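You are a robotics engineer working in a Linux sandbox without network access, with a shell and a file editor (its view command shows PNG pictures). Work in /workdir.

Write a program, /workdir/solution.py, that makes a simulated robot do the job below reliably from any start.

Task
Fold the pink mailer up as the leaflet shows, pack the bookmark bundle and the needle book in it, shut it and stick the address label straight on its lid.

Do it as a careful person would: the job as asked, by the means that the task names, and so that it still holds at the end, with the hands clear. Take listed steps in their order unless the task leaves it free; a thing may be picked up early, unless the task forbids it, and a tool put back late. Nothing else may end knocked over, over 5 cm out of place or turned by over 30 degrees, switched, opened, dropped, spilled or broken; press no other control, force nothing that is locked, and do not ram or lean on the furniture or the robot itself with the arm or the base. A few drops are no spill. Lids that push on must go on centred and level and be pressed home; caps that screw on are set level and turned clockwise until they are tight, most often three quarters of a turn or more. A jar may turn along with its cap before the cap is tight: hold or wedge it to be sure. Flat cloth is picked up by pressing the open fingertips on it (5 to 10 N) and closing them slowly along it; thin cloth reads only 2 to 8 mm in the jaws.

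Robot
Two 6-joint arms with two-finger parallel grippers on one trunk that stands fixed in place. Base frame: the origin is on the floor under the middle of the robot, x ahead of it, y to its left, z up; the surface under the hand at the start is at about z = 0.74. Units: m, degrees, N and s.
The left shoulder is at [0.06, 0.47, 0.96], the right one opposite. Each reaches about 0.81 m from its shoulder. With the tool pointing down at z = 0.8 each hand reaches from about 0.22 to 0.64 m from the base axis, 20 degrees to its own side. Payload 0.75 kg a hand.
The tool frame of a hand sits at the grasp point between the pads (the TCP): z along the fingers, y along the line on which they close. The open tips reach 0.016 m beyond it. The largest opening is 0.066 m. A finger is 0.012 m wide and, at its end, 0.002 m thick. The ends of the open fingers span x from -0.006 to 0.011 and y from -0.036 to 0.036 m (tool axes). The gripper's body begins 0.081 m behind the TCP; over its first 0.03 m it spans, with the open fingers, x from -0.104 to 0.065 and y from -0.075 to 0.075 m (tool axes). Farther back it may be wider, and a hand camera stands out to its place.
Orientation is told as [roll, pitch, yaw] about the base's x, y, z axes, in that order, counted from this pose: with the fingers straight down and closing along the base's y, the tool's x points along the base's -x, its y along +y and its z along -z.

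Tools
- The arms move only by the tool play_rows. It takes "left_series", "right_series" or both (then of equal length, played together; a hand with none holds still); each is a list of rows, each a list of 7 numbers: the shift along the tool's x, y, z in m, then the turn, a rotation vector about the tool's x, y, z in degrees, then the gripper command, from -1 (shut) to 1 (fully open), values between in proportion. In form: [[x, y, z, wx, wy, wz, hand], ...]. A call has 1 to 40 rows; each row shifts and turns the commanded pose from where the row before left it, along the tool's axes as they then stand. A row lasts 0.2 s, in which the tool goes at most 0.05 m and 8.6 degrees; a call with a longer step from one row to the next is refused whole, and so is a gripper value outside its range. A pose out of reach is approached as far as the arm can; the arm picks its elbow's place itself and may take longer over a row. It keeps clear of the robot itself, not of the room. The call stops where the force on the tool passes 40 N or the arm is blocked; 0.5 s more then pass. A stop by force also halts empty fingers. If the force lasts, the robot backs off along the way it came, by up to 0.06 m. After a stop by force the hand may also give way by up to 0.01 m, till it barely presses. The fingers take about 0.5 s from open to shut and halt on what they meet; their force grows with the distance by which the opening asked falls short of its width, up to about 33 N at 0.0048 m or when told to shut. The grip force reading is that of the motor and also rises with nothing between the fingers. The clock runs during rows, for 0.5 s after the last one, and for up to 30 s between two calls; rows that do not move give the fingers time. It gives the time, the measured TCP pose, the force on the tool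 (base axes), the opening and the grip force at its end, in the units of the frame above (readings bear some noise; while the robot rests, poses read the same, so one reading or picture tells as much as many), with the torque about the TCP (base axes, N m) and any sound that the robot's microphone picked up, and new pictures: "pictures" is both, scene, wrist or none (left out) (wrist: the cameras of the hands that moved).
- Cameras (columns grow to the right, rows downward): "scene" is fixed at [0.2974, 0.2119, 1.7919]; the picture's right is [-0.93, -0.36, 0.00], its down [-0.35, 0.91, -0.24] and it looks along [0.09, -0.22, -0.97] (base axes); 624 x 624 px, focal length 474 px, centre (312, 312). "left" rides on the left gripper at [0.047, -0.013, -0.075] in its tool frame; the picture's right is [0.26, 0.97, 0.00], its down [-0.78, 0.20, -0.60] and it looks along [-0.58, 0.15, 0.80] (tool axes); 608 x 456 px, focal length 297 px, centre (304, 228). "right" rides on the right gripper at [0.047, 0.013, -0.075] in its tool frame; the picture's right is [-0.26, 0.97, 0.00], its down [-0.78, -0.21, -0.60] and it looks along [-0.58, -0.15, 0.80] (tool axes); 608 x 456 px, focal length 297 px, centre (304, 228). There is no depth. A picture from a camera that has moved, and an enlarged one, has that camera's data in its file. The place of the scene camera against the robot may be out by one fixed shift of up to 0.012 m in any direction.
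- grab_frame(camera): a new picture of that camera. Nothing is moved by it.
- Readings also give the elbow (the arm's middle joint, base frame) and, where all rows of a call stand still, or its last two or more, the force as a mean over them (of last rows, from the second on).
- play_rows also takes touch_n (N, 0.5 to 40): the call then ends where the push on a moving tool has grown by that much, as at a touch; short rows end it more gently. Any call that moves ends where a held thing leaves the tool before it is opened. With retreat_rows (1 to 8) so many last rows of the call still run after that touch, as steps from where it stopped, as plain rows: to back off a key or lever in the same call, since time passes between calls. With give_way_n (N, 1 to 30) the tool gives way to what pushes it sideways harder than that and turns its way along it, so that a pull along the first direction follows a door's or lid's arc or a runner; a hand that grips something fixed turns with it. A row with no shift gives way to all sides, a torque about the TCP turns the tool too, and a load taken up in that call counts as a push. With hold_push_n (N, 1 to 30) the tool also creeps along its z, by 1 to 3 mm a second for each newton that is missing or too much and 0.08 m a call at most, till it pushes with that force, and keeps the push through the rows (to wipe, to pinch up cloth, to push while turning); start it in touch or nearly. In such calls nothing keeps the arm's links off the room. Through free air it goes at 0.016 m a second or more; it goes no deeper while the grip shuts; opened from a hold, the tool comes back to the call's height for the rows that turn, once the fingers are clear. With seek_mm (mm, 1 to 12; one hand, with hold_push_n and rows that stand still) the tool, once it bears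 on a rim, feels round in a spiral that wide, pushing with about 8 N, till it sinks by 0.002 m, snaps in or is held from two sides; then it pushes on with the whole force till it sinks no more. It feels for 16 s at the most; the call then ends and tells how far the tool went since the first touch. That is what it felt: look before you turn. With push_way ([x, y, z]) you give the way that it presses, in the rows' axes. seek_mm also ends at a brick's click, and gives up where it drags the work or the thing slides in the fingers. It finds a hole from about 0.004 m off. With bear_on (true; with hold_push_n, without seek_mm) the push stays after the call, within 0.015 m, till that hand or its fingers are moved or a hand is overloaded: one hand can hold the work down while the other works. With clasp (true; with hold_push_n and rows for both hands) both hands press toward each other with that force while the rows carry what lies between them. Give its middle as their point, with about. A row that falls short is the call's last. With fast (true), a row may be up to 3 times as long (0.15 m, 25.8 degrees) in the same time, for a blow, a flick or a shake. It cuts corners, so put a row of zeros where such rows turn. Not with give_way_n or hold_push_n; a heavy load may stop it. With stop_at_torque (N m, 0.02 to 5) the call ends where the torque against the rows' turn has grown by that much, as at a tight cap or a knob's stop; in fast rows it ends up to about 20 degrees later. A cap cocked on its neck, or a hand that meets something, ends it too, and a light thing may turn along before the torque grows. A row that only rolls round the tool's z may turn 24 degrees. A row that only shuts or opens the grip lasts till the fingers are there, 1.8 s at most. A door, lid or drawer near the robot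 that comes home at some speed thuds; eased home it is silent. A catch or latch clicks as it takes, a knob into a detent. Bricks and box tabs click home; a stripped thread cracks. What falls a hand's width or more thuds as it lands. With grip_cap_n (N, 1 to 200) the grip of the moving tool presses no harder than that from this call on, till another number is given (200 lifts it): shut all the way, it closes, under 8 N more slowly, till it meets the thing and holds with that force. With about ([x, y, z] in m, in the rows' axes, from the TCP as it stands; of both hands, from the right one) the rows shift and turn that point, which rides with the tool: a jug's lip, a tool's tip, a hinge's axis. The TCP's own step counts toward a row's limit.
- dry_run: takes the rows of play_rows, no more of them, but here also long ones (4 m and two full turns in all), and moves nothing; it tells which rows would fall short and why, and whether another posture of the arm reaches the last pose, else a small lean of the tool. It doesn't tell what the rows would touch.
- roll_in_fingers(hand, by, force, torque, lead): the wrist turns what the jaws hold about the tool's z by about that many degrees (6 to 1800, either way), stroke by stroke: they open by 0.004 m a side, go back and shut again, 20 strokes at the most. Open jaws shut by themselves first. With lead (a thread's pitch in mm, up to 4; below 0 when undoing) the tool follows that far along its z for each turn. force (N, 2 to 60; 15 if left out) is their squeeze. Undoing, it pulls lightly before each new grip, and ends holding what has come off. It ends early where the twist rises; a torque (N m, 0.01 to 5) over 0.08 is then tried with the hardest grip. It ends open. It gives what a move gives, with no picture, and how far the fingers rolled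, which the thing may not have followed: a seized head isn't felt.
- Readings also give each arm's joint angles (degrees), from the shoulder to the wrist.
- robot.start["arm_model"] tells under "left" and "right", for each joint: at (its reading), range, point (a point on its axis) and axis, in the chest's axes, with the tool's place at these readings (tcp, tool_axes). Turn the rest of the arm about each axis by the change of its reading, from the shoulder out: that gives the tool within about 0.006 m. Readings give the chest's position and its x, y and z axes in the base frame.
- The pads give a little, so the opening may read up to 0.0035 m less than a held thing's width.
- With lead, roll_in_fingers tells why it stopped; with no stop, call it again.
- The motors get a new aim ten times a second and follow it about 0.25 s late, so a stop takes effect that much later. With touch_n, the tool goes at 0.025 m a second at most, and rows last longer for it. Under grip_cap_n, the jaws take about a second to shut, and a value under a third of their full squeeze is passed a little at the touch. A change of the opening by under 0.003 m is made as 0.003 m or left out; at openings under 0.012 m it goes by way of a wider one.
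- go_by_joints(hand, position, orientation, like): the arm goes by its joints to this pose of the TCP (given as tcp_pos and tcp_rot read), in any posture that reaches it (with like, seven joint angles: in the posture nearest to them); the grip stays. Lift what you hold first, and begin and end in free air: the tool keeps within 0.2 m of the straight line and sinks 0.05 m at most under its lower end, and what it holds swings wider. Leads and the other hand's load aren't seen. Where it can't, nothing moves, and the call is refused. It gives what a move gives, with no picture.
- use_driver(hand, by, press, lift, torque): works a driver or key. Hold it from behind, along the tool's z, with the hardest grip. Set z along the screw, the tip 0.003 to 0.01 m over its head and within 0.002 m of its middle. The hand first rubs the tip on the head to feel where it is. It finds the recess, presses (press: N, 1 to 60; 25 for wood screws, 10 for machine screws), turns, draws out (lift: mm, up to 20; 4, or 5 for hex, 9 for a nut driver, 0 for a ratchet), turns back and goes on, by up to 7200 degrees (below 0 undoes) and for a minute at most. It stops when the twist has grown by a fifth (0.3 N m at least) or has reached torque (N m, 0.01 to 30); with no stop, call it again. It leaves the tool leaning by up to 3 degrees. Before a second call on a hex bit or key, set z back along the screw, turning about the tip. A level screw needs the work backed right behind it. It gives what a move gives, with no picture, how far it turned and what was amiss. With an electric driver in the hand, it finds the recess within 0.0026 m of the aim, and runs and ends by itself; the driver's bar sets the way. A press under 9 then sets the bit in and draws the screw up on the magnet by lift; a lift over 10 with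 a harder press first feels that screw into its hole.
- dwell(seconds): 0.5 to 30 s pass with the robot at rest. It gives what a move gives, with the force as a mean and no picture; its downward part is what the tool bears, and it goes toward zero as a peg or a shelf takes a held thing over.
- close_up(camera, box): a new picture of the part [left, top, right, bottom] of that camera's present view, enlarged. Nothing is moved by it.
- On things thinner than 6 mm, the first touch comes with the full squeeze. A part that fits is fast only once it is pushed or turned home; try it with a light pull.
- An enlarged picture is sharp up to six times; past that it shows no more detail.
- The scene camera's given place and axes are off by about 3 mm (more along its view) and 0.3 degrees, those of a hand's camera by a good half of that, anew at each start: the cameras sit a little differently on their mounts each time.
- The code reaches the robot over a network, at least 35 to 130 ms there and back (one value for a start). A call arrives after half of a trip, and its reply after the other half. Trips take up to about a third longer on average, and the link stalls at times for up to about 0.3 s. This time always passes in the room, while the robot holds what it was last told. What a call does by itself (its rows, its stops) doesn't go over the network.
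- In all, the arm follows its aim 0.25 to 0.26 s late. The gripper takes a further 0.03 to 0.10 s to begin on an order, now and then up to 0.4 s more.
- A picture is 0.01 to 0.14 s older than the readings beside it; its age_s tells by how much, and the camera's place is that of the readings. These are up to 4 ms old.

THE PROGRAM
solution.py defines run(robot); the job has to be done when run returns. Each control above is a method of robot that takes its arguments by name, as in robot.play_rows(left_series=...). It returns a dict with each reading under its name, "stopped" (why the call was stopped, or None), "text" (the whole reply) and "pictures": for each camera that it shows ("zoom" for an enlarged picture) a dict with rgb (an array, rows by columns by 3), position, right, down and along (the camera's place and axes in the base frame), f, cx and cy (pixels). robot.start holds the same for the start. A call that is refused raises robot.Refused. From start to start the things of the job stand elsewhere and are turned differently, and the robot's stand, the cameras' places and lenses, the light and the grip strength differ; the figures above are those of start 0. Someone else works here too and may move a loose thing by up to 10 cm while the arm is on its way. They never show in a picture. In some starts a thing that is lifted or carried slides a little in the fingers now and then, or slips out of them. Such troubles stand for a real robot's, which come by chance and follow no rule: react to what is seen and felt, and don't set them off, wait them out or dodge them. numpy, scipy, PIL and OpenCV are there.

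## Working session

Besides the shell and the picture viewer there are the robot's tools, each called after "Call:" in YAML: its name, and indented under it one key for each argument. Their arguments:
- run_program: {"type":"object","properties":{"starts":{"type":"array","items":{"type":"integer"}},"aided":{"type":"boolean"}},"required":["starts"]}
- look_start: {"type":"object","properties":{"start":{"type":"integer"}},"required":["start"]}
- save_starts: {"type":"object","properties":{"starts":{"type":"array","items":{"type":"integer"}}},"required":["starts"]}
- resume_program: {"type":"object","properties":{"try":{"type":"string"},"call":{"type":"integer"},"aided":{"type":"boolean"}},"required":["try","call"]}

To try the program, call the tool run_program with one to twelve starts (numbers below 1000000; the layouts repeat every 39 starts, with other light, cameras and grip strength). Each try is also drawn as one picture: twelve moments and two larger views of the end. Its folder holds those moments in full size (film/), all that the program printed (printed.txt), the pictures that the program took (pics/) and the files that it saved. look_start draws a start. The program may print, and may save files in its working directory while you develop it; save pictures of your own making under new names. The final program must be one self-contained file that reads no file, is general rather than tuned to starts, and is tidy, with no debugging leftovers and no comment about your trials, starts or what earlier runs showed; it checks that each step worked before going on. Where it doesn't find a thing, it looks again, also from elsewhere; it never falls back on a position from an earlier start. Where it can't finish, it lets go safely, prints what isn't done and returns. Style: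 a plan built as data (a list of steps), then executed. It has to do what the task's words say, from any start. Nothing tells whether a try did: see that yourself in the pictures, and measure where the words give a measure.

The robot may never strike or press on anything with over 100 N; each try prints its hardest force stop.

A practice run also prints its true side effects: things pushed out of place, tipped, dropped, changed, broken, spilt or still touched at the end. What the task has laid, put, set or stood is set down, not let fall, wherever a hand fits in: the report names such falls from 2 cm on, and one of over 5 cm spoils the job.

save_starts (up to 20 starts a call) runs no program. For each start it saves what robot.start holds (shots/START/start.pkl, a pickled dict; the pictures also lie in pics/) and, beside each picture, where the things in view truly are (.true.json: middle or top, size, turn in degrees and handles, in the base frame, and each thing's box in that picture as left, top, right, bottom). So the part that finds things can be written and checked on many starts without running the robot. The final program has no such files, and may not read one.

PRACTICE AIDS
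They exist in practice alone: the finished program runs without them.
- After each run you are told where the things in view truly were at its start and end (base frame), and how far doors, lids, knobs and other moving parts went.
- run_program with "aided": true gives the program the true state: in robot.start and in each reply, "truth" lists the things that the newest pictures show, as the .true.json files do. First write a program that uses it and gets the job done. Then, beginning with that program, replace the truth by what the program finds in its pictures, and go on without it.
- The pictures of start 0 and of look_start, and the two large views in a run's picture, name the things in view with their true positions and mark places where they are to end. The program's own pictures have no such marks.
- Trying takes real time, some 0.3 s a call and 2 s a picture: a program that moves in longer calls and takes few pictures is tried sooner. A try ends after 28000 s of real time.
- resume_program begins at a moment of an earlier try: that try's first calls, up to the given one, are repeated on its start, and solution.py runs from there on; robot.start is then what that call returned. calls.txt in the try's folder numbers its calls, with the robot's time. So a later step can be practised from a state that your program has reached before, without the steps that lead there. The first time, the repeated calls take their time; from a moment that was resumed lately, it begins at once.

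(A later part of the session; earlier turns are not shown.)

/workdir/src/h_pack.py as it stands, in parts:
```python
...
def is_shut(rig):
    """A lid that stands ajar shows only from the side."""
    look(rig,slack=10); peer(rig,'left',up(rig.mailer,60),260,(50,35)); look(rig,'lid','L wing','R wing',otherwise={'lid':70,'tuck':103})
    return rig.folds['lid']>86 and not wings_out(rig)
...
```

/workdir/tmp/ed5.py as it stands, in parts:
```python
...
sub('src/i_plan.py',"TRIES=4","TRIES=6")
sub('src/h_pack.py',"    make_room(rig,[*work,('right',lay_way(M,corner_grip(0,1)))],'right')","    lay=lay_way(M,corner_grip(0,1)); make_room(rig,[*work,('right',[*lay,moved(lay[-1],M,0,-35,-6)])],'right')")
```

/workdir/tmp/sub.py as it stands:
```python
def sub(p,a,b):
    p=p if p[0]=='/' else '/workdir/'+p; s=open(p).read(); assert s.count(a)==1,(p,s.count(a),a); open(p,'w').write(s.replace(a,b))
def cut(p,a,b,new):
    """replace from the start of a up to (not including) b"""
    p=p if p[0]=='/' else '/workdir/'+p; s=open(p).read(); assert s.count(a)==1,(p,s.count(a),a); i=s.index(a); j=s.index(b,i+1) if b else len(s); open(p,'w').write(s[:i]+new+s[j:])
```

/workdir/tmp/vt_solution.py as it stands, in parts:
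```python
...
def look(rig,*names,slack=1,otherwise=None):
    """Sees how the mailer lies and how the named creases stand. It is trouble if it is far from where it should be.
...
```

```bash
cd /workdir && cat src/e_vision.py src/c_mailer.py
```

```text
## Pictures
def camera_pose(picture):
    axes=np.c_[picture['right'],picture['down'],picture['along']]; return pose(np.array(picture['position'])*1000,Rotation.from_matrix(axes).as_matrix())
def shrunk(mask,size): return cv2.erode(mask.astype('u1'),np.ones((size,size),'u1'))>0
def colour_masks(rgb):
    """Tells the colours of the job apart, after taking out the cast that the green mat shows."""
    rgb=cv2.GaussianBlur(rgb.astype('f4'),(0,0),.8); red,green,blue=np.log(rgb+12).transpose(2,0,1); light=rgb.max(2); rosy=red+blue-2*green; warm=red-blue
    mat=(rosy<-np.interp(light,[35,60,110],[.55,.3,.2]))&(green-red>.09)
    if mat.mean()>.02: warm-=np.clip(np.median(warm[mat])+.12,-.12,.12)
    pink=(rosy>np.interp(light,[40,110,160,250],[.4,.2,.12,.06]))&(warm>.2*rosy-.05); tan=(warm>np.interp(light,[200,250],[.17,.08]))&(rosy<.03)&(light>95)
    white=(light>np.clip(1.25*np.median(light[mat]) if mat.any() else 0,150,225))&(np.abs(rosy)<.14)&(np.abs(warm)<.13)&~pink
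    glare=cv2.morphologyEx(((light>235)&(rgb.min(2)>200)).astype('u1'),cv2.MORPH_OPEN,np.ones((7,7),'u1'))>0
    return {'any':light>=0,'glare':glare,'light':light,'rosy':rosy,'pink':pink,'green':mat,'pale':(light>130)&~pink&~mat,'white':white,'tan':tan,'purple':(rosy>.35)&(warm<0)&(light>50),'dark':(light<140)&~mat&~pink,'not green':~mat,
            'bright':5*green}
class View:
    """A picture, the pose of its camera with the doubt about it, and the borders of all that is pink or washed out by glare."""
    def __init__(s,picture,T,doubt):
        s.T=T; s.doubt=np.repeat(doubt,3); s.f=picture['f']; s.centre=np.array([picture['cx'],picture['cy']])-.5; s.masks=colour_masks(picture['rgb']); pink=s.masks['pink']; card=pink|s.masks['glare']
        s.masks['mat']=shrunk(s.masks['green'],5); s.masks['solid']=shrunk(pink,3)|shrunk(s.masks['green'],3)|shrunk(s.masks['pale'],7)
        borders=cv2.findContours(card.astype('u1'),cv2.RETR_LIST,cv2.CHAIN_APPROX_NONE)[0]; pixels=np.vstack([np.zeros((1,2),int)]+[x[::3,0] for x in borders if len(x)>90])
        down,right=np.gradient(cv2.GaussianBlur(card.astype('f4'),(0,0),1.8)); normals=-np.stack([right,down],2)[pixels[:,1],pixels[:,0]]; sharp=np.linalg.norm(normals,axis=1)
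        normals/=sharp[:,None]+1e-9; beyond=pixels[:,None]+normals[:,None]*np.arange(2,32)[:,None]; solid=s.has('solid',beyond); first=solid.argmax(1)
        inside=pixels-4*normals; behind=beyond[np.arange(len(first)),first]; by_mat=s.has('green',behind)&(s.has('light',behind)<s.has('light',inside))
        pink_edge=s.has('pink',inside)&(s.has('rosy',inside)-s.has('rosy',beyond[:,:4]).min(1)>.1); good=solid.any(1)&(sharp>.09)&(pink_edge|s.has('glare',inside)&by_mat)
        s.pixels,s.normals,s.is_pink,s.on_mat=(pixels+.8*normals)[good],normals[good],pink_edge[good],(pink_edge&by_mat&(s.has('rosy',inside)>.2))[good]
        s.gaps=first[good]  # how wide the cut edge looks
    def project(s,points,T=None):
        """The pixels of these points, and how many mm a pixel spans at each; that is 0 behind the camera."""
        local=at(inv(s.T if T is None else T),points); span=np.where(local[...,2]>15,local[...,2]/s.f,0)
        return local[...,:2]/np.maximum(span,1e-4)[...,None]+np.where(span>0,0,1e6)[...,None]+s.centre,span
    def has(s,colour,pixels):
        mask=s.masks[colour]; column,row=np.moveaxis(np.clip(pixels+.5,-1,1e4).astype(int),-1,0); inside=(pixels.min(-1)>=0)&(column<mask.shape[1])&(row<mask.shape[0])
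        return mask[row*inside,column*inside]*inside
    def shows(s,colour,points): return s.has(colour,s.project(points)[0])
    def project_edges(s,points,ways,outward,T=None):
        """The pixels of points on edges, the spans of these pixels, and the normals that point out of the card."""
        pixels,span=s.project(points,T); normals=(s.project(points+.1*ways,T)[0]-pixels)[...,::-1]*[1,-1]
        normals*=np.sign((normals*(s.project(points+.1*outward,T)[0]-pixels)).sum(-1,keepdims=True))/(np.linalg.norm(normals,axis=-1,keepdims=True)+1e-9)
        return pixels,span,normals
def hand_view(arm,picture):
    mounted=inv(fk(arm.h,arm.q))@camera_pose(picture); return View(picture,fk(arm.h,arm.q+arm.offset)@mounted@arm.mount,(1.5,.4))
def scene_view(rig,picture): return View(picture,rig.scene_pose,(.5,.03))
def view_from(rig,h): return hand_view(rig.arm[h],rig.call('grab_frame',camera=h)['pictures'][h])
def take_views(rig,points,hands=HANDS):
    """New pictures from the scene camera, zoomed in on the points, and from these hands."""
    local=at(inv(rig.scene_pose),points); pixels=local[:,:2]/local[:,2:]*rig.scene['f']+[rig.scene['cx'],rig.scene['cy']]; size=np.array(rig.scene['rgb'].shape[1::-1])
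    box=np.r_[np.clip(pixels.min(0)-25,0,size-110),np.clip(pixels.max(0)+25,110,size)]; picture=rig.call('close_up',camera='scene',box=box.astype(int).tolist())['pictures']['zoom']
    return [scene_view(rig,picture)]+[view_from(rig,h) for h in hands]
## Seeing the mailer
NAMED=list(PANELS)
def lineage(name): return [] if name is None else [*lineage(PANELS[name][0]),name]
CARRIES=np.array([[a in lineage(b) for b in NAMED] for a in NAMED])  # which panels turn with each crease
def crease_range(name):
    ranges={'ear':(-80,120),'lid':(-75,92),'outer':(-4,100),'top':(-4,112),'inner':(-4,112),'tuck':(-10,130),'wing':(-35,120)}
    return ranges.get(name.split()[-1],(-4,165))
def panel_edges():
    """Points along all edges, the way along and the way out at each, its panel, and whether it lies on a crease."""
    parts=[]
    for number,(name,(_,hinge,way,polygon)) in enumerate(PANELS.items()):
        points,ways=outline(polygon,2.5); outward=ways[:,::-1]*[1,-1]*np.sign(cv2.contourArea(np.array(polygon,'f4'),True))
        def on_crease(hinge,way): return (np.abs((points-hinge)@way)<1.5)&(np.abs(ways@way)<.1)
        own=~np.any([on_crease(*panel[1:3]) for panel in PANELS.values() if panel[0]==name]+[np.zeros(len(points),bool)],0); zero=np.zeros(len(points))
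        parts.append(np.c_[points,zero+THICK/2,ways,zero,outward,zero,zero+number,on_crease(hinge,way) if way else zero][own])
    parts=np.vstack(parts); return parts[:,:3],parts[:,3:6],parts[:,6:9],parts[:,9].astype(int),parts[:,10]>0
EDGE,EDGE_WAY,EDGE_OUT,EDGE_PANEL,ON_CREASE=panel_edges()
PARENT=np.array([NAMED.index(panel[0] or 'base') for panel in PANELS.values()])
def panel_map():
    chart=np.full((600,600),255,'u1')
    for number,panel in enumerate(PANELS.values()): cv2.fillPoly(chart,[np.round(np.array(panel[3])+300).astype('i4')],number)
    return chart
PANEL_MAP=panel_map()
def panel_frames(M,folds): return np.array([M@folded(name,folds) for name in NAMED])
def visible_edges(frames,eye):
    """The edges that an eye sees: which ones they are, their points, ways along and ways out."""
    R,origin=frames[:,:3,:3],frames[:,:3,3]; eyes=np.einsum('pji,pj->pi',R,eye-origin)-THICK/2*EZ; facing=np.sign(eyes[:,2])
    face=EDGE+np.outer(facing[EDGE_PANEL]*~ON_CREASE,THICK/2*EZ); points,ways,outward=[np.einsum('nij,nj->ni',R[EDGE_PANEL],x) for x in(face,EDGE_WAY,EDGE_OUT)]; points+=origin[EDGE_PANEL]
    rays=(points-eye)@R; share=-eyes[:,2:]/np.where(np.abs(rays[...,2])>1e-6,rays[...,2],1e-6); column,row=np.moveaxis(np.clip(eyes[:,None,:2]+share[...,None]*rays[...,:2]+300.5,0,599).astype(int),-1,0)
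    panels=np.arange(len(frames))[:,None]; hidden=(PANEL_MAP[row,column]==panels)&(panels!=EDGE_PANEL)&(share>0)&((1-share)*np.linalg.norm(points-eye,axis=1)>2.5)
    seen=np.flatnonzero(~hidden.any(0)&(~ON_CREASE|(facing!=facing[PARENT])[EDGE_PANEL]))
    return seen,points[seen],ways[seen],outward[seen]
Match=namedtuple('Match','miss near length panel slope')
def match(view,T,frames,reach):
    """Pairs the pink borders of a view with the edges of the model.

    For each border point: how far it misses its edge, whether it is near enough to count, the length of border that it
    stands for, its panel, and how the miss grows with a shift and a turn of that panel.
    """
    seen,points,ways,outward=visible_edges(frames,T[:3,3]); pixels,span,normals=view.project_edges(points,ways,outward,T); weight=2*reach/max(np.median(span),.15)+6
    distance,pair=cKDTree(np.c_[pixels,weight*normals]).query(np.c_[view.pixels,weight*view.normals]); span,normals,points=span[pair],normals[pair],points[pair]
    miss=((pixels[pair]-view.pixels)*normals).sum(1)*span+THICK/2*ON_CREASE[seen[pair]]
    near=(span>0)&(distance*span<2*reach+3*span+2)&((normals*view.normals).sum(1)>.7)&(view.gaps*span<THICK+4*span+.5)
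    near&=view.is_pink|(reach<4)  # a washed-out border may as well belong to something white
    slope=np.c_[normals,-((pixels[pair]-view.centre)*normals).sum(1)/view.f]@T[:3,:3].T
    return Match(miss,near,np.minimum(3*span,3),EDGE_PANEL[seen[pair]],np.c_[slope,np.radians(np.cross(points,slope))])
def turn_about(point,axis): return np.r_[np.radians(np.cross(point,axis)),axis]
def disturbed(T,x): return pose(T[:3,3]+x[:3],rotation(x[3:])@T[:3,:3])
Fit=namedtuple('Fit','mailer folds cameras covariance explained stray')
def fit_mailer(views,M,folds,doubt,start=12,pivot=0):
    """Moves and folds the model till its edges lie on the borders in the views.

    doubt is that of x, y, yaw and each crease. A mailer that is held by a wall may also tip about it: pivot is its x.
    """
    doubt=np.r_[2 if pivot else .05,doubt,*[view.doubt for view in views]]; x=np.zeros(len(doubt)); n=len(NAMED)+3
    free=np.transpose([np.subtract(crease_range(name),folds[name]) for name in NAMED[1:]])
    for reach in[*np.geomspace(start,1,int(3*np.log(start))+2),1,1]:
        mailer=shift(*x[1:3],0)@M@Rz(x[3])@shift(pivot,0,0)@Ry(x[0])@shift(-pivot,0,0); angles={**folds,**{name:folds[name]+turn for name,turn in zip(NAMED[1:],x[4:])}}; frames=panel_frames(mailer,angles)
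        cameras=[disturbed(view.T,change) for view,change in zip(views,x[n:].reshape(-1,6))]; matches=[match(view,T,frames,reach) for view,T in zip(views,cameras)]
        motions=[turn_about(at(mailer,pivot*EX),mailer[:3,1]),np.r_[EX,0,0,0],np.r_[EY,0,0,0],turn_about(mailer[:3,3],EZ)]
        motions+=[turn_about(at(F,(*hinge,THICK/2)),F[:3,:2]@[way[1],-way[0]]) for F,(_,hinge,way,_) in zip(frames[1:],list(PANELS.values())[1:])]
        weight=np.diag(doubt**-2.); pull=weight@x
        for i,(m,T) in enumerate(zip(matches,cameras)):
            J=np.zeros((len(m.miss),len(x))); J[:,:n]=m.slope@np.transpose(motions)*CARRIES[[0,0,0,*range(len(NAMED))]][:,m.panel].T
            J[:,n+6*i:n+6*i+6]=-m.slope@np.transpose([np.r_[axis,0,0,0] for axis in np.eye(3)]+[turn_about(T[:3,3],axis) for axis in np.eye(3)])
            w=m.near*m.length/12/max(reach/2,.7)**2/(1+(m.miss/reach/1.5)**2)**2; weight+=J.T@(w[:,None]*J); pull+=J.T@(w*m.miss)
        over=np.zeros(len(x)); over[4:n]=x[4:n]-np.clip(x[4:n],*free); weight+=np.diag(over!=0); x-=np.linalg.solve(weight,pull+over)
    explained=stray=0
    for view,m in zip(views,matches):
        fits=m.near&(np.abs(m.miss)<2); explained+=m.length@fits; stray+=m.length@(view.on_mat&(view.gaps<4)&~fits)
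    return Fit(mailer,angles,cameras,np.linalg.inv(weight),explained,stray)
def search_crease(views,M,folds,name,trust):
    """The angle at which the card beyond a crease best meets the borders left over, and avoids the bare mat."""
    number=NAMED.index(name); frames=panel_frames(M,folds); carried=CARRIES[number]; angles=np.arange(*crease_range(name),3.)
    turns=np.array([M@folded(name,{**folds,name:angle})@inv(frames[number]) for angle in angles]); edges=np.flatnonzero(carried[EDGE_PANEL]&~ON_CREASE)[::2]
    points,ways,outward=[np.einsum('aij,njk,nk->ani',turns[:,:3,:3],frames[EDGE_PANEL[edges],:3,:3],x[edges],optimize=True) for x in(EDGE,EDGE_WAY,EDGE_OUT)]
    points+=np.array([at(T,frames[EDGE_PANEL[edges],:3,3]) for T in turns]); card=np.vstack([at(F,CARD[n][::3]) for F,n,moves in zip(frames,NAMED,carried) if moves]); card=np.array([at(T,card) for T in turns])
    score=-trust*np.minimum(np.abs(angles-folds[name])/30,1)-(card[...,2]<TABLE-3).sum(1)
    for view in views:
        m=match(view,view.T,frames,2); free=~(m.near&(np.abs(m.miss)<2.5)&~carried[m.panel]); pixels,span,normals=view.project_edges(points,ways,outward)
        distance,pair=cKDTree(np.vstack([view.pixels[free],(-1e3,-1e3)])).query(pixels,distance_upper_bound=40); partner=np.vstack([view.normals[free],np.zeros((2,2))])[pair]
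        score+=(np.clip(1.3-np.minimum(distance,99)*span/4,0,1)*((partner*normals).sum(-1)>.9)).sum(1)-view.shows('mat',card).sum(1)
    return angles[np.argmax(score)]
def grid_around(T,*steps):
    """Poses on a grid of shifts and turns about T; steps gives the extent and the pitch for x, y and yaw."""
    x,y,yaw=np.array(np.meshgrid(*[np.arange(-(extent//pitch),extent//pitch+1)*pitch for extent,pitch in steps])).reshape(3,-1)
    grid=np.tile(np.eye(4),(len(x),1,1)); grid[:,0,0]=grid[:,1,1]=cosd(yaw); grid[:,1,0]=sind(yaw); grid[:,0,1]=-sind(yaw); grid[:,0,3]=x; grid[:,1,3]=y
    return T@grid
def placed(poses,points): return points@poses[:,:3,:3].transpose(0,2,1)+poses[:,None,:3,3]
def search_mailer(views,M,folds,extent,turn):
    """The pose near M at which the card covers most pink and least mat."""
    card=card_points(folds)[::12]
    for steps in([(extent,16)]*2+[(turn,8)],[(16,5)]*2+[(8,2.5)]):
        poses=grid_around(M,*steps); points=placed(poses,card); score=0
        for view in views: pixels=view.project(points)[0]; score+=view.has('pink',pixels).sum(1)-2*view.has('mat',pixels).sum(1)
        M=poses[np.argmax(score)]
    return M
def worth(fit): return fit.explained-fit.stray
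def loose_creases(folds):
    """The creases that no locked side holds fast."""
    locked=[side for side in LETTER.values() if folds[side+'outer']>80 and folds[side+'inner']>75]
    return [name for name in NAMED[1:] if 'wing' in name or not(name[:2] in locked or locked and name in('front','back'))]
def see_mailer(views,M,folds,names,slack,pivot=0):
    """The fit next to what is expected; if that leaves borders over, the best one of wider searches."""
    def fitted(M,folds,names,start): return fit_mailer(views,M,folds,[8*slack,8*slack,4*slack]+[15 if name in names else 5 if name in loose_creases(folds) else 1.5 for name in NAMED[1:]],start,pivot)
    def refolded(fit,names,trust):
        for name in names:
            angle=search_crease(views,fit.mailer,fit.folds,name,trust)
            if abs(angle-fit.folds[name])>4 and worth(other:=fitted(fit.mailer,{**fit.folds,name:angle},names,6))>worth(fit)+2*trust: fit=other
        return fit
    fit=refolded(fitted(M,folds,names,6+4*min(slack,3)),names,4)
    if not is_clean(fit): fit=max(fit,refolded(fitted(search_mailer(views,M,folds,130,40),folds,names,12),names,4),key=worth)
    if not is_clean(fit): fit=refolded(fit,loose_creases(folds),12)
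    return fit
def is_clean(fit): return fit.stray<.12*fit.explained
## Seeing the other things
Patch=namedtuple('Patch','colour size depth y',defaults=(0,0))  # the top of a block of one colour
PATCHES={'bookmark bundle':[Patch('tan',(32,46)),Patch('bright',(132,46),16)],'needle book':[Patch('purple',(76,52),16)],'tray':[Patch('not green',(170,230),13)],
         'label':[Patch('white',(90,70))],'feeder':[Patch('white',(90,70)),Patch('dark',(120,118),75,48)]}
CORNERS=np.array([(-1,-1,0),(1,-1,0),(1,1,0),(-1,1,0)])
def around(T,distance): return at(T,distance*CORNERS)
def outline_seen(view,poses,name,inset):
    """For each pose of a thing, the share of its outline along which its colour is seen inside and not outside."""
    shares=[]
    for colour,size,depth,y in PATCHES[name]:
        points,ways=outline(CORNERS[:,:2]*size/2+[0,y],min(size)/(3 if inset>5 else 9)); inward=ways[:,::-1]*[-1,1]
        inside,outside=[[view.project(placed(poses,np.c_[points+d*inward,np.full(len(points),z)]))[0] for z in {0,-depth}] for d in(inset,-inset)]
        shown=[view.has(colour,np.array(pixels)).min(0) for pixels in(inside,outside)]
        shares.append((np.clip(1.*shown[0]-shown[1],-1,1)*view.has('any',np.array(inside+outside)).all(0)).mean(1))
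    return np.mean(shares,0)
def search_thing(views,name,T,extent,turn):
    """The pose in the plane of T at which the views best show a thing's top, and how much of its outline is seen."""
    for reach,angle,pitch,step in((extent,turn,8,10),(10,10,2.5,2.5),(3,3,.75,.75)):
        poses=grid_around(T,(reach,pitch),(reach,pitch),(angle,step)); scores=sum(outline_seen(view,poses,name,max(.8*pitch,1.2)) for view in views)
        best=inv(T)@(poses[np.argmax(scores)] if pitch>5 else np.average(poses,0,np.exp((scores-scores.max())/.02))); T=T@shift(*best[:2,3],0)@Rz(yaw_of(best))
    return T,max(outline_seen(view,T[None],name,3)[0] for view in views)
## The mailer
TABLE=740
THICK=2.8
LETTER={'left':'L ','right':'R '}
def mirrored(half): return half+[(-x,y) for x,y in half[::-1]]
def make_panels():
    """For each panel: its parent, a point on its crease, the way from there into it, and its outline when flat."""
    ear=[(87.4,54.5),(130.5,54.5),(134.6,58.8),(134.6,92.3),(109.5,106.7),(87.4,108.2)]
    panels={'base':(None,None,None,mirrored([(90.8,-51.5),(90.8,51.5)])),
     'front':('base',(0,-51.5),(0,-1),mirrored([(.01,-99.3),(5.5,-100.8),(9.5,-104.8),(11,-110.3),(88,-110.3),(88,-51.5)])),
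     'back':('base',(0,51.5),(0,1),mirrored([(88,51.5),(88,110.5)])),
     'lid':('back',(0,110.5),(0,1),mirrored([(80,110.5),(80,209.9)])),
     'tuck':('lid',(0,209.9),(0,1),mirrored([(74.8,209.9),(74.8,241),(73,248.8),(68.2,255.8),(61.2,260.3),(53,262)]))}
    for h in HANDS:
        side,sg=LETTER[h],SIDE[h]
        flaps=[('front ear','front',87.4,[(x,-y) for x,y in ear[::-1]]),('back ear','back',87.4,ear),
         ('outer','base',90.8,[(90.8,-53),(149.8,-53),(149.8,53),(90.8,53)]),('top',side+'outer',149.8,[(149.8,-48.7),(156.6,-48.7),(156.6,48.7),(149.8,48.7)]),
         ('inner',side+'top',156.6,[(156.6,-48.4),(213.3,-45.6),(213.3,-10),(216.2,-8),(216.2,8),(213.3,10),(213.3,45.6),(156.6,48.4)]),
         ('wing','lid',79.5,[(79.5,112),(86.5,113.7),(94.7,117),(102.7,122.2),(112.7,131.6),(120.6,141.6),(129.1,155),(129.1,185.5),(79.5,203)])]
        for name,parent,crease,polygon in flaps: panels[side+name]=(parent,(sg*crease,0),(sg,0),[(sg*x,y) for x,y in polygon][::sg])
    return panels
PANELS=make_panels()
def folded(name,folds):
    """Takes points of the flat panel to where they are with these crease angles."""
    parent,point,way,_=PANELS[name]
    if parent is None: return np.eye(4)
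    crease=shift(*point,THICK/2)
    return folded(parent,folds)@crease@pose(R=rotation(folds.get(name,0)*np.array([way[1],-way[0],0])))@inv(crease)
def fill(polygon,step=8):
    low,high=np.min(polygon,0),np.max(polygon,0); grid=np.mgrid[low[0]:high[0]:step,low[1]:high[1]:step].reshape(2,-1).T
    inside=[p for p in grid if cv2.pointPolygonTest(np.array(polygon,'f4'),tuple(p.tolist()),False)>=0]; points=np.vstack([*inside,outline(polygon,step)[0]])
    return np.c_[points,np.full(len(points),THICK/2)]
CARD={name:fill(panel[3]) for name,panel in PANELS.items()}
def card_points(folds): return np.vstack([at(folded(name,folds),points) for name,points in CARD.items()])
def on_table(x,y,yaw): return shift(x,y,TABLE)@Rz(yaw)
```

```bash
cd /workdir && cat src/b_arms.py; cat build.py; cat tr.sh
```

```text
## Driving the soft arms
PLAY=np.array([.13,.60,.35,.12,.12,.10])  # how far friction lets each joint trail its command
STIFFNESS=np.radians([150,530,450,156,74,21.])*1000  # N mm a degree
class Trouble(Exception):
    """A step went otherwise than it should."""
class OutOfReach(Trouble):
    """An arm cannot take a pose."""
class Refusal(Trouble):
    """The robot would not do what it was told."""
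# A way is a list of poses and of these. What is left out stays as it is.
To=namedtuple('To','pose width force',defaults=(None,None))
Swing=namedtuple('Swing','posture')
Grip=namedtuple('Grip','width rows',defaults=(3,))
Push=namedtuple('Push','down')
class Arm:
    """One arm. Its posture reads q, is wanted at q_wanted and is commanded to q_told."""
    def __init__(s,h,reply):
        s.h=h; s.offset=s.usual_offset=np.zeros(6); s.mount=np.eye(4); s.heading=np.zeros(6); s.holds=None; s.carries=None; s.held_width=0; s.told=[]; s.q_expected=None
        s.read(reply); s.width=s.opening; s.resync()
    def read(s,reply): s.q=refine(s.h,read_pose(reply,s.h),read_joints(reply,s.h)); s.opening=reply[s.h+'_opening']*1000
    def resync(s): s.q_told=s.q.copy(); s.q_wanted=s.q.copy(); s.force=np.zeros(3)
    def tip(s,q=None): return fk(s.h,(s.q if q is None else q)+s.offset)@TIP
    def goal(s): return s.tip(s.q_wanted)
    def lag(s): return (s.goal()-s.tip())[:3,3]
    def is_gripping(s): return s.opening>s.width+2.5
    def correct(s,change):
        """Takes note that in this posture the hand is truly off by change."""
        q=s.q+s.offset; s.offset=refine(s.h,change@fk(s.h,q),q)-s.q
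    def lacking(s,way):
        """The push along way that would take the fingertips to where they are wanted."""
        J=way@jacobian(s.h,s.q+s.offset,s.tip()[:3,3])[0]; return way@s.lag()/np.radians(J@(J/STIFFNESS))
    def solve(s,T,near=None,bend=0):
        """The posture for a pose of the fingertips: with the wrist bent that way, or else next to near."""
        found=[q-s.offset for q in ik(s.h,T@inv(TIP))]; found=[q for q in found if np.all(q>LIMITS[:,0]+1.5) and np.all(q<LIMITS[:,1]-1.5)]
        if not found: raise OutOfReach(f'the {s.h} hand cannot reach {T[:3,3].round()}')
        near=s.q_wanted if near is None else near
        return min(found,key=lambda q:-bend*q[4] if bend else np.abs(q-near).sum())
    def swing(s,start,end):
        """Postures from start to end, a row apart. The forearm rolls only while the wrist is bent."""
        t=np.linspace(0,1,101); fine=start+np.outer(t,end-start)
        share=np.cumsum(np.minimum(np.abs(fine[:,4]),20)**2+1); roll=start[3]+(end[3]-start[3])*(share-share[0])/(share[-1]-share[0])
        fine[:,5]=np.clip(fine[:,5]+fine[:,3]-roll,-173,173); fine[:,3]=roll
        tips=[s.tip(q) for q in fine[::10]]; gaps=np.array([apart(A,B) for A,B in zip(tips,tips[1:])])
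        rows=np.r_[0,np.cumsum(np.max([gaps[:,0]/35,gaps[:,1]/6.5,np.abs(np.diff(fine[::10],axis=0)).max(1)/9],0))]+t[::10]*1e-6
        picks=np.interp(np.linspace(0,rows[-1],int(rows[-1])+2)[1:],rows,t[::10])
        return np.array([np.interp(picks,t,joint) for joint in fine.T]).T
    def line(s,q,end,speed,turn):
        """Postures along the straight line from q to the pose end, each with its share of the way."""
        start=s.tip(q); length,angle=apart(start,end); n=np.ceil(max(length/(speed*.2),angle/(turn*.2),1)); t=0
        while t<1-1e-9:
            step=min(1/n,1-t)
            while np.abs((ahead:=s.solve(between(start,end,t+step),q))-q).max()>=9:
                step/=2
                if step<.02/n: raise OutOfReach(f'the {s.h} wrist cannot follow to {end[:3,3].round()}')
            t,q=t+step,ahead
            yield t,q
    def plan(s,way,speed,turn):
        """The posture, opening and force for each row of a way."""
        states=[(s.q_wanted,s.width,s.force)]
        for part in way:
            q,width,force=states[-1]
            if isinstance(part,Grip): states+=[(q,part.width,force)]*part.rows
            elif isinstance(part,Push): states+=[(q,width,force*(1-t)-t*part.down*EZ) for t in (1/3,2/3,1)]
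            elif isinstance(part,Swing): states+=[(x,width,force) for x in s.swing(q,part.posture)]
            else:
                part=part if isinstance(part,To) else To(part)
                wider=0 if part.width is None else part.width-width; end=force if part.force is None else np.array(part.force,float)
                states+=[(x,width+t*wider,force*(1-t)+t*end) for t,x in s.line(q,part.pose,speed,turn)]
        return states[1:]
    def rows(s,states):
        """The rows that lead the soft, sticky joints through these states."""
        rows=[]; s.q_expected=s.q.copy(); s.told=[]
        for q,width,force in states:
            load=jacobian(s.h,q+s.offset,s.tip(q)[:3,3])[0].T@force/STIFFNESS
            change=np.where(np.abs(q-s.q_wanted)>.03,q-s.q_wanted,load) if force.any() else q-s.q_expected
            moving=np.abs(change)>(.005 if force.any() else .03)
            s.heading=np.where(moving,np.sign(change),s.heading); s.q_expected=np.where(moving,q,s.q_expected)
            told=q+PLAY*s.heading+load; start=fk(s.h,s.q_told); length,angle=apart(start,fk(s.h,told)); excess=max(length/48,angle/8.3)
            if excess>1: told=s.q_told+(told-s.q_told)*.97/excess
            step=inv(start)@fk(s.h,told)
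            rows.append(np.r_[step[:3,3]/1000,rotvec(step[:3,:3]),np.clip(width/33-1,-1,1)].tolist())
            s.q_told,s.q_wanted,s.force,s.width=told,q,force,width; s.told.append(told)
        return rows
    def trim(s):
        """Learns from a move through free air how far the robot's command has drifted from q_told."""
        drift=between(np.eye(4),inv(fk(s.h,s.q_expected))@fk(s.h,s.q),.7); s.q_told=refine(s.h,fk(s.h,s.q_told)@drift,s.q_told)
class Rig:
    """The robot and what is known of the things before it."""
    def __init__(s,robot):
        s.robot=robot; s.arm={h:Arm(h,robot.start) for h in HANDS}; s.scene=robot.start['pictures']['scene']; s.scene_pose=camera_pose(s.scene)
        s.mailer=WORK_AREA; s.folds=dict.fromkeys(PANELS,0); s.things={}; s.far_end=575; s.clicked=False; s.locked=set()
    def call(s,name,**arguments):
        try: reply=getattr(s.robot,name)(**arguments)
        except s.robot.Refused as reason: raise Refusal(f'the robot refused: {reason}') from None
        if 'left_tcp_pos' in reply:
            for arm in s.arm.values(): arm.read(reply)
        s.clicked|='click' in reply.get('text','')
        return reply
    def play(s,states,free=False,wait=0,**options):
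        """Plays rows for one or both hands. Any stop lets both arms go slack, so their pushes are taken up again."""
        n=max(map(len,states.values()))+wait; states={h:x+x[-1:]*(n-len(x)) for h,x in states.items()}; done=breaks=0
        while done<n:
            reply=s.call('play_rows',**{h+'_series':s.arm[h].rows(x[done:done+40]) for h,x in states.items()},**options)
            stop,short=reply['stopped'],re.search(r'out of reach.*?row (\d+)',reply['text'])
            if not stop and not short: done+=40; continue
            breaks+=1
            if breaks>6 or (stop and 'left the tool' not in stop):
                for arm in s.arm.values(): arm.resync()
                raise Trouble('a hand was stopped')
            if stop:
                for arm in s.arm.values(): arm.q_told=arm.q.copy()
                idle={h+'_series':arm.rows([(arm.q_wanted,arm.width,arm.force)]*2) for h,arm in s.arm.items() if h not in states}
                if idle: s.call('play_rows',**idle)
                done=min(done+int(re.search(r'row (\d+)',stop+' row 1')[1])-1,n-1)
            else:
                for h in states: s.arm[h].q_told=s.arm[h].told[int(short[1])-1]
                done+=int(short[1])
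        for h in states:
            arm=s.arm[h]; length,angle=apart(arm.tip(),arm.goal())
            if length>45 or angle>15 or abs(arm.q[3]-arm.q_wanted[3])>100:
                dev('astray',arm.q.round(),arm.q_wanted.round()); arm.resync(); raise Trouble(f'the {h} hand is not where it was sent')
            if free and not arm.force.any(): arm.trim()
    def move(s,h,*way,speed=60,turn=25,**how):
        """Takes one hand along a way. Rows cannot tell which way a wrist is to bend, so the joints take that part."""
        arm=s.arm[h]; states=arm.plan(way,speed,turn)
        while True:
            bends=np.array([q[4] for q,_,_ in states])*np.sign(arm.q_wanted[4]); beyond=np.flatnonzero(bends<-7)
            if not len(beyond): return s.play({h:states},**how)
            before=np.flatnonzero(bends[:beyond[0]]>7); states,first=states[beyond[0]:],states[:before.max(initial=-1)+1]
            if first: s.play({h:first},free=True)
            s.go_by_joints(h,states[0][0])
    def go_by_joints(s,h,q):
        arm=s.arm[h]; T=fk(h,q); sg=SIDE[h]; turn=Rotation.from_matrix(T[:3,:3]@DOWN).as_euler('xyz',degrees=True)
        reply=s.call('go_by_joints',hand=h,position=(T[:3,3]/1000).tolist(),orientation=turn.tolist(),like=np.insert(q*[sg,1,1,sg,1,sg],2,0).tolist()); arm.resync()
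        dev('by joints',(arm.q-q).round(1))
        if reply['stopped']: raise Trouble(f'the {h} arm was stopped')
        arm.q_told,arm.q_wanted=q,q
    def settle(s,h):
        """Brings a free hand to rest where it is wanted."""
        arm=s.arm[h]
        for _ in range(4):
            s.move(h,Grip(arm.width,2),free=True); length,angle=apart(arm.tip(),arm.goal())
            if length<3 and angle<1: return
        dev('unsettled',h,round(length),round(angle,1))
        if length>10: raise Trouble(f'something is in the way of the {h} hand')
"""python3 build.py [truth] [quiet] [resume=RUN:STEP] [stop=N] [tries=N] [extra=file] -> dev version of solution.py"""
import sys,glob,pickle,os
o=dict(a.split('=') if '=' in a else (a,1) for a in sys.argv[1:])
s=''.join(open(f).read() for f in sorted(glob.glob('/workdir/src/[a-h]*_*.py')))
if 'truth' in o: s+=open('/workdir/dev/truth.py').read()
if 'extra' in o: s+=open(o['extra']).read()
s+=open('/workdir/src/i_plan.py').read()+open('/workdir/dev/hook.py').read()
if 'truth' not in o and os.path.exists('/workdir/dev/spy.py'): s+=open('/workdir/dev/spy.py').read()
if 'after' in o: s+=open(o['after']).read()
R=None
if 'resume' in o:
    run,step=o['resume'].split(':'); run=os.path.basename(glob.glob(f"/workdir/runs/{int(run.split(chr(46))[0]):03d}_start"+(run.split(chr(46))[1] if chr(46) in run else "*"))[0]); R=(run,int(step))
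    print('resume',run,'call',pickle.load(open('/workdir/runs/%s/step%02d.pkl'%R,'rb'))['rig']['n'])
s+=f"RESUME={R}; STOP={o.get('stop',99)}; VERBOSE={'quiet' not in o}; TRIES={o.get('tries','TRIES')}; AIDED=False\n"
compile(s,'solution.py','exec'); open(o.get('out','/workdir/solution.py'),'w').write(s)
# sh tr.sh RUN : troubles of each start
for d in /workdir/runs/$1_start*; do echo "=== ${d##*/} $(tail -1 $d/log.txt | cut -c1-30) $(grep -c . $d/printed.txt)"; awk '/ == /{step=$4} /tight|NOTE|TROUBLE|stop:|unsettled|astray|unsure|NOT DONE/ && !/held thing/ {k=step $3 $4; if($3=="NOTE")k=step; if(k!=last)print "  step" step, substr($0,1,125); last=k}' $d/log.txt; done
```

```bash
cd /workdir && python3 - <<'E'
import sys; sys.path.insert(0,'tmp')
from sub import *
sub('src/h_pack.py',"look(rig,'lid','L wing','R wing',otherwise={'lid':70,'tuck':103})","look(rig,'lid',otherwise={'lid':70,'tuck':103})")
E
grep -n "otherwise={'lid'" src/h_pack.py; python3 build.py quiet resume=99.79:19 stop=20; cat dev/hook.py; cat dev/spy.py
```

```text
86:    look(rig,slack=10); peer(rig,'left',up(rig.mailer,60),260,(50,35)); look(rig,'lid',otherwise={'lid':70,'tuck':103})
resume 099_start79 call 760
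# ---------------------------------------------------------------- dev: logging, truth, recording, resume
import pickle,time,os
FAKE=False; RIG=None; LOG=None
NAMES={'front':'front wall','back':'back wall','lid':'lid','tuck':'tuck flap'}
for s_,n_ in(('R','right'),('L','left')):
    for a_,b_ in(('front ear','front ear'),('back ear','back ear'),('outer','outer wall'),('top','wall top'),('inner','inner wall'),('wing','lid wing')): NAMES[s_+' '+a_]=n_+' '+b_
_init,_call=Rig.__init__,Rig.call
def _init2(s,robot):
    global RIG; RIG=s; s.n=0; s.t=0; s.truth={}; s.fresh={}; s.step=''; _init(s,robot); s.truth={x['name']:x for x in robot.start.get('truth',[])}
def _call2(s,name,**k):
    s.n+=1; r=_call(s,name,**k); s.t=r.get('time_s',s.t)
    if name in('play_rows','dwell','go_by_joints'): s.fresh={}; s.last=r
    if r.get('pictures'): t={x['name']:x for x in r.get('truth',[])}; s.truth.update(t); s.fresh.update(t)
    if r.get('stopped'): dev('stop:',r['stopped'][:90])
    for l in r.get('text','').split('\n'):
        if 'heard' in l: dev(l[:80])
        elif l and name in('play_rows','go_by_joints','dwell') and not l.startswith(('left_','right_','chest','time_s','stopped','stops so')) and 'joints allow' not in l: dev('NOTE',len(k.get('left_series',k.get('right_series',[]))),l[:200])
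    return r
Rig.__init__,Rig.call=_init2,_call2
def ab(n): return ''.join(w[0] for w in n.split()).upper() if ' ' in n else n
def get_truth(rig,names):
    for cam in('scene','left','right'):
        if AIDED and not FAKE and not all(n in rig.fresh for n in names): rig.call('grab_frame',camera=cam)
    return rig.fresh if not FAKE else rig.truth
def true_folds(t): return {n:t['pink mailer '+v]['now'] for n,v in NAMES.items() if 'pink mailer '+v in t}
def true_pose(x): return shift(*np.array(x['centre'])*1000)@Rz(x['yaw'])
def true_mailer(t): x=t['pink mailer']; return on_table(x['centre'][0]*1000,x['centre'][1]*1000,x['yaw'])
def diff(A,B): D=inv(A)@B; return '(%.1f,%.1f,%.1f)'%(D[0,3],D[1,3],yaw_of(D))
def dev(*a,when=True,angles=None,force=None):
    global LOG
    if not when: return
    rig=RIG; line=' '.join(map(str,a))
    if angles and AIDED and VERBOSE and not FAKE:
        names=[angles] if isinstance(angles,str) else angles; f=true_folds(get_truth(rig,['pink mailer '+NAMES[n] for n in names]))
        line+=' '+' '.join(f'{ab(n)}={f[n]:.0f}' for n in names if n in f)
    if force and not FAKE:
        R=rig.mailer[:3,:3].T; line+=' lag%s F%s'%((R@rig.arm[force].lag()).round().astype(int),(R@rig.last[force+'_contact_force']).round().astype(int))
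    if FAKE: return rig.robot.note(line)
    LOG=LOG or open('log.txt','w'); LOG.write(f'{rig.n} {rig.t:.0f} {line}\n'); LOG.flush()
def state_of(rig): return dict(rig={n:v for n,v in rig.__dict__.items() if n not in('robot','arm')},arm={h:dict(a.__dict__) for h,a in rig.arm.items()})
def plain(x):
    if isinstance(x,Load): return ('Load',*x)
    return {k:plain(v) for k,v in x.items()} if isinstance(x,dict) else x
def restore(robot,d):
    global RIG
    rig=RIG=Rig.__new__(Rig); rig.locked=set(); rig.__dict__.update(d['rig']); rig.robot=robot; rig.arm={}
    for h in HANDS:
        a=rig.arm[h]=Arm.__new__(Arm); a.__dict__.update(d['arm'][h])
        a.usual_offset=getattr(a,'usual_offset',a.offset)
        if a.carries: a.carries=Load(*a.carries[1:])
    return rig
def packed(c): return dict(c,rgb=cv2.imencode('.png',c['rgb'])[1])
def record(rig,kind,pictures,**k):
    if FAKE: return
    d=state_of(rig); d['rig']=dict(d['rig'],scene=dict(rig.scene,rgb=None),last=None)
    pickle.dump(plain(dict(d,kind=kind,pictures={n:packed(c) for n,c in pictures.items()},**k)),open(f'rec_{rig.n:04d}_{kind}.pkl','wb'))
def run(robot):
    global AIDED
    AIDED='truth' in robot.start; first=0
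    if RESUME: rig=restore(robot,pickle.load(open('/workdir/runs/%s/step%02d.pkl'%RESUME,'rb'))); first=RESUME[1]
    else: rig=Rig(robot)
    t0=time.time()
    for number,step in list(enumerate(PLAN))[first:STOP]:
        rig.step=step.name; dev('==',number,step.name)
        if not FAKE: pickle.dump(plain(state_of(rig)),open('step%02d.pkl'%number,'wb'))
        if not carry_out(rig,step): print('FAILED',number,step.name); break
    else:
        if not FAKE: pickle.dump(plain(state_of(rig)),open('step%02d.pkl'%(number+1),'wb'))
    dev('== end')
    if not FAKE: print('calls',rig.n,'sim',round(rig.t),'real',round(time.time()-t0))
# ---------------------------------------------------------------- dev: records what vision saw and compares it with the truth
_view_init=View.__init__
def _view_init2(s,picture,T,doubt): _view_init(s,picture,T,doubt); s.picture=picture
View.__init__=_view_init2
def keep(kind,views,**k):
    rig=RIG
    if rig is None or rig.robot is None: return
    rig.kept=getattr(rig,'kept',0)+1
    pickle.dump(dict(kind=kind,step=rig.step,n=rig.n,truth=dict(rig.fresh),views=[(dict(v.picture,rgb=cv2.imencode('.png',v.picture['rgb'],[cv2.IMWRITE_PNG_COMPRESSION,1])[1]),v.T,v.doubt) for v in views],**k),open(f'rec_{rig.n:04d}_{kind}.pkl','wb'))
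_see,_look,_thing,_camera,_blank=see_mailer,look,search_thing,fit_camera,find_blank
def see_mailer(views,M,folds,names,slack,pivot=0):
    keep('look',views,args=(M,dict(folds),names,slack,pivot)); fit=_see(views,M,folds,names,slack,pivot); rig=RIG
    if rig is None or rig.robot is None: return fit
    t=rig.fresh; f=true_folds(t); sg=np.sqrt(np.diag(fit.covariance))
    err='err'+diff(true_mailer(t),fit.mailer) if 'pink mailer' in t else ''
    dev('look',diff(M,fit.mailer),err,f'{fit.explained:.0f}/{fit.stray:.0f}',*[f'{ab(n)}={fit.folds[n]:.0f}/{f.get(n,999):.0f}(e{folds[n]:.0f},s{s:.0f})' for n,s in zip(NAMED[1:],sg[4:]) if n in names or abs(f.get(n,fit.folds[n])-fit.folds[n])>12 or abs(fit.folds[n]-folds[n])>12])
    return fit
def search_thing(views,name,T,extent,turn):
    keep('thing',views,args=(name,T,extent,turn)); F,seen=_thing(views,name,T,extent,turn)
    if RIG is None or RIG.robot is None: return F,seen
    x=RIG.fresh.get({'label':'address label','feeder':'address label','tray':'white order tray'}.get(name,name))
    if x: dev('thing',name,'err'+diff(true_pose(x),F),'z%.0f'%(x['centre'][2]*1000),x.get('tilt',''))
    return F,seen
def fit_camera(view,M,folds,doubt,start):
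    keep(f'cal{getattr(RIG,"kept",0)}',[view],args=(M,dict(folds),doubt,start)); return _camera(view,M,folds,doubt,start)
```

Call:
resume_program:
  try: "099_start79"
  call: 760
  aided: true

```text
start 79: the program ran to its end; ended at 1329 s after 187 calls; force stops 1, the hardest at 40 N; side effects: none; picture: runs/102_start79/film.png
truly, at the start (base frame, m): pink mailer middle [0.324, 0.001, 0.741], turned -99.0 degrees; bookmark bundle middle [0.444, 0.355, 0.753], turned 40.0 degrees; pink mailer inside top [0.328, 0.001, 0.743], turned -99.0 degrees; needle book middle [0.508, 0.272, 0.753], turned 34.0 degrees; address label middle [0.363, -0.39, 0.815], turned -95.0 degrees; pink mailer left inner wall middle [0.352, 0.185, 0.741], turned to -0.0 degrees (shut 90.0, open 0.0); pink mailer left wall top middle [0.347, 0.153, 0.741], turned to -0.0 degrees (shut 90.0, open 0.0); pink mailer left outer wall middle [0.342, 0.121, 0.741], turned to -0.0 degrees (shut 90.0, open 0.0); pink mailer left back ear middle [0.419, 0.098, 0.741], turned to 0.0 degrees (shut 90.0, open 0.0); pink mailer left front ear middle [0.262, 0.122, 0.741], turned to -0.0 degrees (shut 90.0, open 0.0); white order tray middle [0.478, 0.312, 0.746], turned 38.0 degrees; pink mailer right outer wall middle [0.306, -0.118, 0.741], turned to -0.0 degrees (shut 90.0, open 0.0); pink mailer right back ear middle [0.386, -0.119, 0.741], turned to 0.0 degrees (shut 90.0, open 0.0); pink mailer left lid wing middle [0.498, 0.077, 0.741], turned to 0.0 degrees (shut 90.0, open 0.0); pink mailer back wall middle [0.404, -0.011, 0.741], turned to -0.0 degrees (shut 90.0, open 0.0); pink mailer right wall top middle [0.301, -0.15, 0.741], turned to -0.0 degrees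 (shut 90.0, open 0.0)
truly, at the end (base frame, m): pink mailer middle [0.324, 0.155, 0.741], turned -64.0 degrees; address label middle [0.363, -0.39, 0.815], turned -95.0 degrees; pink mailer left wall top middle [0.286, 0.234, 0.8], turned to 93.2 degrees (shut 90.0, open 0.0); pink mailer left lid wing middle [0.291, 0.227, 0.777], turned to 91.3 degrees (shut 90.0, open 0.0); pink mailer left outer wall middle [0.285, 0.237, 0.771], turned to 89.5 degrees (shut 90.0, open 0.0); pink mailer left inner wall middle [0.288, 0.231, 0.771], turned to 86.1 degrees (shut 90.0, open 0.0); pink mailer left front ear middle [0.26, 0.221, 0.77], turned to 89.4 degrees (shut 90.0, open 0.0); pink mailer lid middle [0.325, 0.155, 0.798], turned to 91.5 degrees (shut 90.0, open 0.0); pink mailer back wall middle [0.37, 0.177, 0.771], turned to 90.9 degrees (shut 90.0, open 0.0); label feeder middle [0.41, -0.395, 0.777], turned -95.0 degrees; pink mailer tuck flap middle [0.28, 0.134, 0.77], turned to 88.0 degrees (shut 90.0, open 0.0); pink mailer front wall middle [0.277, 0.133, 0.771], turned to 89.4 degrees (shut 90.0, open 0.0); white order tray middle [0.478, 0.312, 0.746], turned 38.0 degrees; pink mailer right wall top middle [0.362, 0.076, 0.8], turned to 93.1 degrees (shut 90.0, open 0.0); pink mailer right lid wing middle [0.359, 0.085, 0.777], turned to 93.8 degrees (shut 90.0, open 0.0); pink mailer right inner wall middle [0.36, 0.079, 0.771], turned to 86.2 degrees (shut 90.0, open 0.0)
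truly, parts that move: pink mailer left inner wall turns from 90 (shut) to 0 (open) degrees: -0 at the start, -0 to 86.1 on the way, 86.1 at the end; pink mailer left wall top turns from 90 (shut) to 0 (open) degrees: -0 at the start, -0 to 95.7 on the way, 93.2 at the end; pink mailer left outer wall turns from 90 (shut) to 0 (open) degrees: -0 at the start, -0 to 89.6 on the way, 89.5 at the end; pink mailer left back ear turns from 90 (shut) to 0 (open) degrees: 0 at the start, 0 to 0 on the way, 0 at the end; pink mailer left front ear turns from 90 (shut) to 0 (open) degrees: -0 at the start, -0 to 89.4 on the way, 89.4 at the end; pink mailer right outer wall turns from 90 (shut) to 0 (open) degrees: -0 at the start, -0 to 89.6 on the way, 89.5 at the end; pink mailer right back ear turns from 90 (shut) to 0 (open) degrees: 0 at the start, 0 to 89.4 on the way, 89.4 at the end; pink mailer left lid wing turns from 90 (shut) to 0 (open) degrees: 0 at the start, 0 to 91.6 on the way, 91.3 at the end
Trouble: a wing of the lid stood out.
Trouble: a hand was stopped.
Trouble: the mailer has moved.
Trouble: the left hand is not where it was sent.
calls 947 sim 1328 real 187
```

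```bash
cd /workdir && cut -c1-190 runs/102_start79/log.txt
```

```text
760 1110 == 19 shut the lid
763 1110 look (-0.1,-0.4,-0.1) err(4.3,3.8,0.7) 938/16 lid=-35/-34(e-35,s1) tuck=70/999(e69,s1) LW=91/92(e91,s1) RW=10/999(e165,s1)
766 1110 look (0.1,0.4,0.0) err(4.4,4.2,0.7) 936/16 lid=-35/-34(e-35,s1) RW=10/999(e10,s1)
769 1110 look (-0.1,-0.0,0.0) err(4.3,4.2,0.7) 940/13
769 1110 place 20 [370.  20.] -90
775 1119 look (0.5,-0.1,-0.0) err(4.8,4.1,0.7) 941/18
777 1123 pinch side wall 8.4
779 1127 dragged left lag[-2 -1 -3] F[ 1 -1  7]
783 1128 look (2.3,-1.7,-1.2) err(4.2,4.5,0.8) 822/10
790 1135 look (0.2,0.1,-0.0) err(4.4,4.5,0.7) 1014/9 lid=-35/-34(e-34,s1) RW=10/12(e10,s1)
792 1139 pinch R wing 2.0
797 1151 turned
804 1163 look (-1.4,1.1,0.8) err(3.0,4.6,0.6) 980/16 lid=-36/999(e-35,s1)
813 1179 squeezed
817 1183 look (-0.4,-0.1,-0.2) err(3.7,4.4,0.4) 1021/11
817 1183 place 20 [385.  20.] -80
826 1200 look (-1.0,0.1,0.1) err(2.6,4.5,0.5) 949/19
828 1205 pinch side wall 8.4
830 1208 dragged right lag[-1  0  0] F[ 3 -4  5]
834 1209 look (1.4,-1.6,1.0) err(4.4,4.0,1.0) 720/11
836 1217 TROUBLE a wing of the lid stood out
839 1217 look (0.1,0.1,-0.3) err(4.4,4.1,0.7) 903/15
839 1217 peer left 24
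846 1223 look (1.2,-0.0,0.1) err(5.7,4.1,0.8) 1458/18 lid=-32/-35(e-36,s1)
846 1223 look (1.6,-0.0,0.1) err(6.0,4.1,0.8) 1261/41 lid=-33/-35(e70,s1) tuck=94/70(e103,s4)
846 1223 NOT DONE shut the lid
849 1223 look (-0.2,0.1,-0.0) err(5.5,4.2,0.8) 1423/20 lid=-33/-35(e-32,s1) tuck=68/70(e68,s1) LW=91/91(e91,s1) RW=92/94(e93,s1)
855 1230 look (-0.9,-0.5,-0.1) err(4.6,3.7,0.7) 1129/14 lid=-34/-35(e-33,s1) tuck=69/70(e68,s1)
859 1237 lid (0, 90) lag[ 2 -2  3] F[11  9 -1]
862 1242 lid (35, 95) lag[2 1 3] F[12  7  0]
865 1242 look (0.5,-2.4,0.4) err(5.7,4.2,0.1) 628/3
868 1248 lid (57, 113) lag[2 2 2] F[ 1 -1  6]
871 1248 look (-1.9,-1.1,0.2) err(4.8,2.9,0.3) 691/0
873 1251 lid (69, 112) lag[0 0 0] F[-1 -2 10]
874 1253 home 74 lag[ 1 -5 -3] F[-1  2 11]
875 1255 home 80 lag[ 3 -9 -3] F[ 5  4 13]
876 1257 home 86 lag[ 5 -8 -1] F[ 0  3 12]
877 1258 home 91 lag[ 5 -8 -1] F[-3  1 12]
881 1260 look (-3.5,-20.8,2.3) err(4.5,2.8,0.6) 647/23
881 1260 peer left 24
887 1264 look (0.4,0.3,-0.2) err(5.0,3.1,0.4) 1222/40 lid=92/81(e92,s1)
887 1264 look (1.2,0.2,-0.2) err(5.7,3.0,0.4) 1324/8 lid=81/81(e70,s0)
887 1264 NOT DONE shut the lid
890 1264 look (-0.1,0.1,0.0) err(5.6,3.1,0.4) 1316/10 lid=81/81(e81,s0) tuck=101/97(e101,s0) LW=91/91(e91,s15) RW=88/94(e88,s15)
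890 1264 unsure 1316 10
890 1264 peer right 24
894 1273 look (-0.6,0.0,-0.0)  1731/12 lid=81/999(e81,s0) tuck=101/999(e101,s0) LW=91/999(e91,s15) RW=88/999(e88,s15)
901 1280 look (-0.2,-0.5,0.0) err(4.9,2.7,0.4) 896/5 lid=86/92(e81,s1) tuck=99/88(e101,s1)
902 1282 stop: stopped in row 4 (left hand): the force on the tool passed its limit at 40 N (the readings
902 1282 TROUBLE a hand was stopped
906 1285 look (-21.1,-41.5,-0.9) err(9.9,1.3,-0.4) 651/14
906 1285 peer left 24
912 1290 look (-115.5,39.9,13.5) err(5.8,0.8,0.0) 836/4 lid=79/78(e81,s1)
912 1290 look (-115.6,39.8,13.5) err(5.7,0.8,0.0) 836/4 lid=79/78(e70,s1)
912 1290 TROUBLE the mailer has moved
912 1290 NOT DONE shut the lid
915 1290 look (0.1,0.1,-0.0) err(5.9,0.8,0.0) 908/5 lid=79/78(e79,s1) tuck=103/99(e103,s1) LW=91/91(e91,s15) RW=88/94(e88,s15)
915 1290 unsure 908 5
915 1290 peer right 24
922 1305 look (-0.7,0.2,0.0)  1388/6 lid=79/999(e79,s0) tuck=103/999(e103,s0) LW=91/999(e91,s15) RW=88/999(e88,s15)
929 1312 look (0.3,-0.6,0.2) err(5.5,0.5,0.3) 826/9 lid=87/92(e79,s4) tuck=99/88(e103,s3)
930 1314 NOTE 5 left hand out of reach, approached as far as the arm can: row 1 (row 1: the arm would meet the robot's body; short by 0.009 m and 2.0 degrees)
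931 1314 NOTE 4 left hand out of reach, approached as far as the arm can: row 1 (row 1: the arm would meet the robot's body; short by 0.007 m and 3.0 degrees)
932 1315 NOTE 3 left hand out of reach, approached as far as the arm can: row 1 (row 1: the arm would meet the robot's body; short by 0.009 m and 0.0 degrees)
933 1316 NOTE 2 left hand out of reach, approached as far as the arm can: row 1 (row 1: the arm would meet the robot's body; short by 0.009 m and 0.0 degrees)
934 1317 NOTE 1 left hand out of reach, approached as far as the arm can: row 1 (row 1: the arm would meet the robot's body; short by 0.008 m and 0.0 degrees)
935 1318 NOTE 3 left hand out of reach, approached as far as the arm can: row 1 (row 1: the arm would meet the robot's body; short by 0.032 m and 6.0 degrees)
936 1319 NOTE 2 left hand out of reach, approached as far as the arm can: row 2 (row 2: the arm would meet the robot's body; short by 0.011 m and 3.0 degrees)
937 1321 home 74 lag[  8 -12 -35] F[ 2 -1 -3]
938 1324 astray [-59.  -2. 122.  26.  33.  -5.] [-72.   6. 126.  60.  37. -43.]
938 1324 TROUBLE the left hand is not where it was sent
941 1324 look (-0.3,0.6,-0.2) err(5.2,1.1,0.1) 721/7 tuck=103/88(e106,s1)
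941 1324 peer left 24
947 1328 look (0.2,0.2,0.0) err(5.4,1.2,0.1) 1162/13 lid=91/92(e80,s1) tuck=103/88(e103,s5)
947 1328 look (0.2,0.2,0.0) err(5.4,1.2,0.1) 1162/13 lid=91/92(e70,s1) tuck=103/88(e103,s5)
947 1328 == end
```

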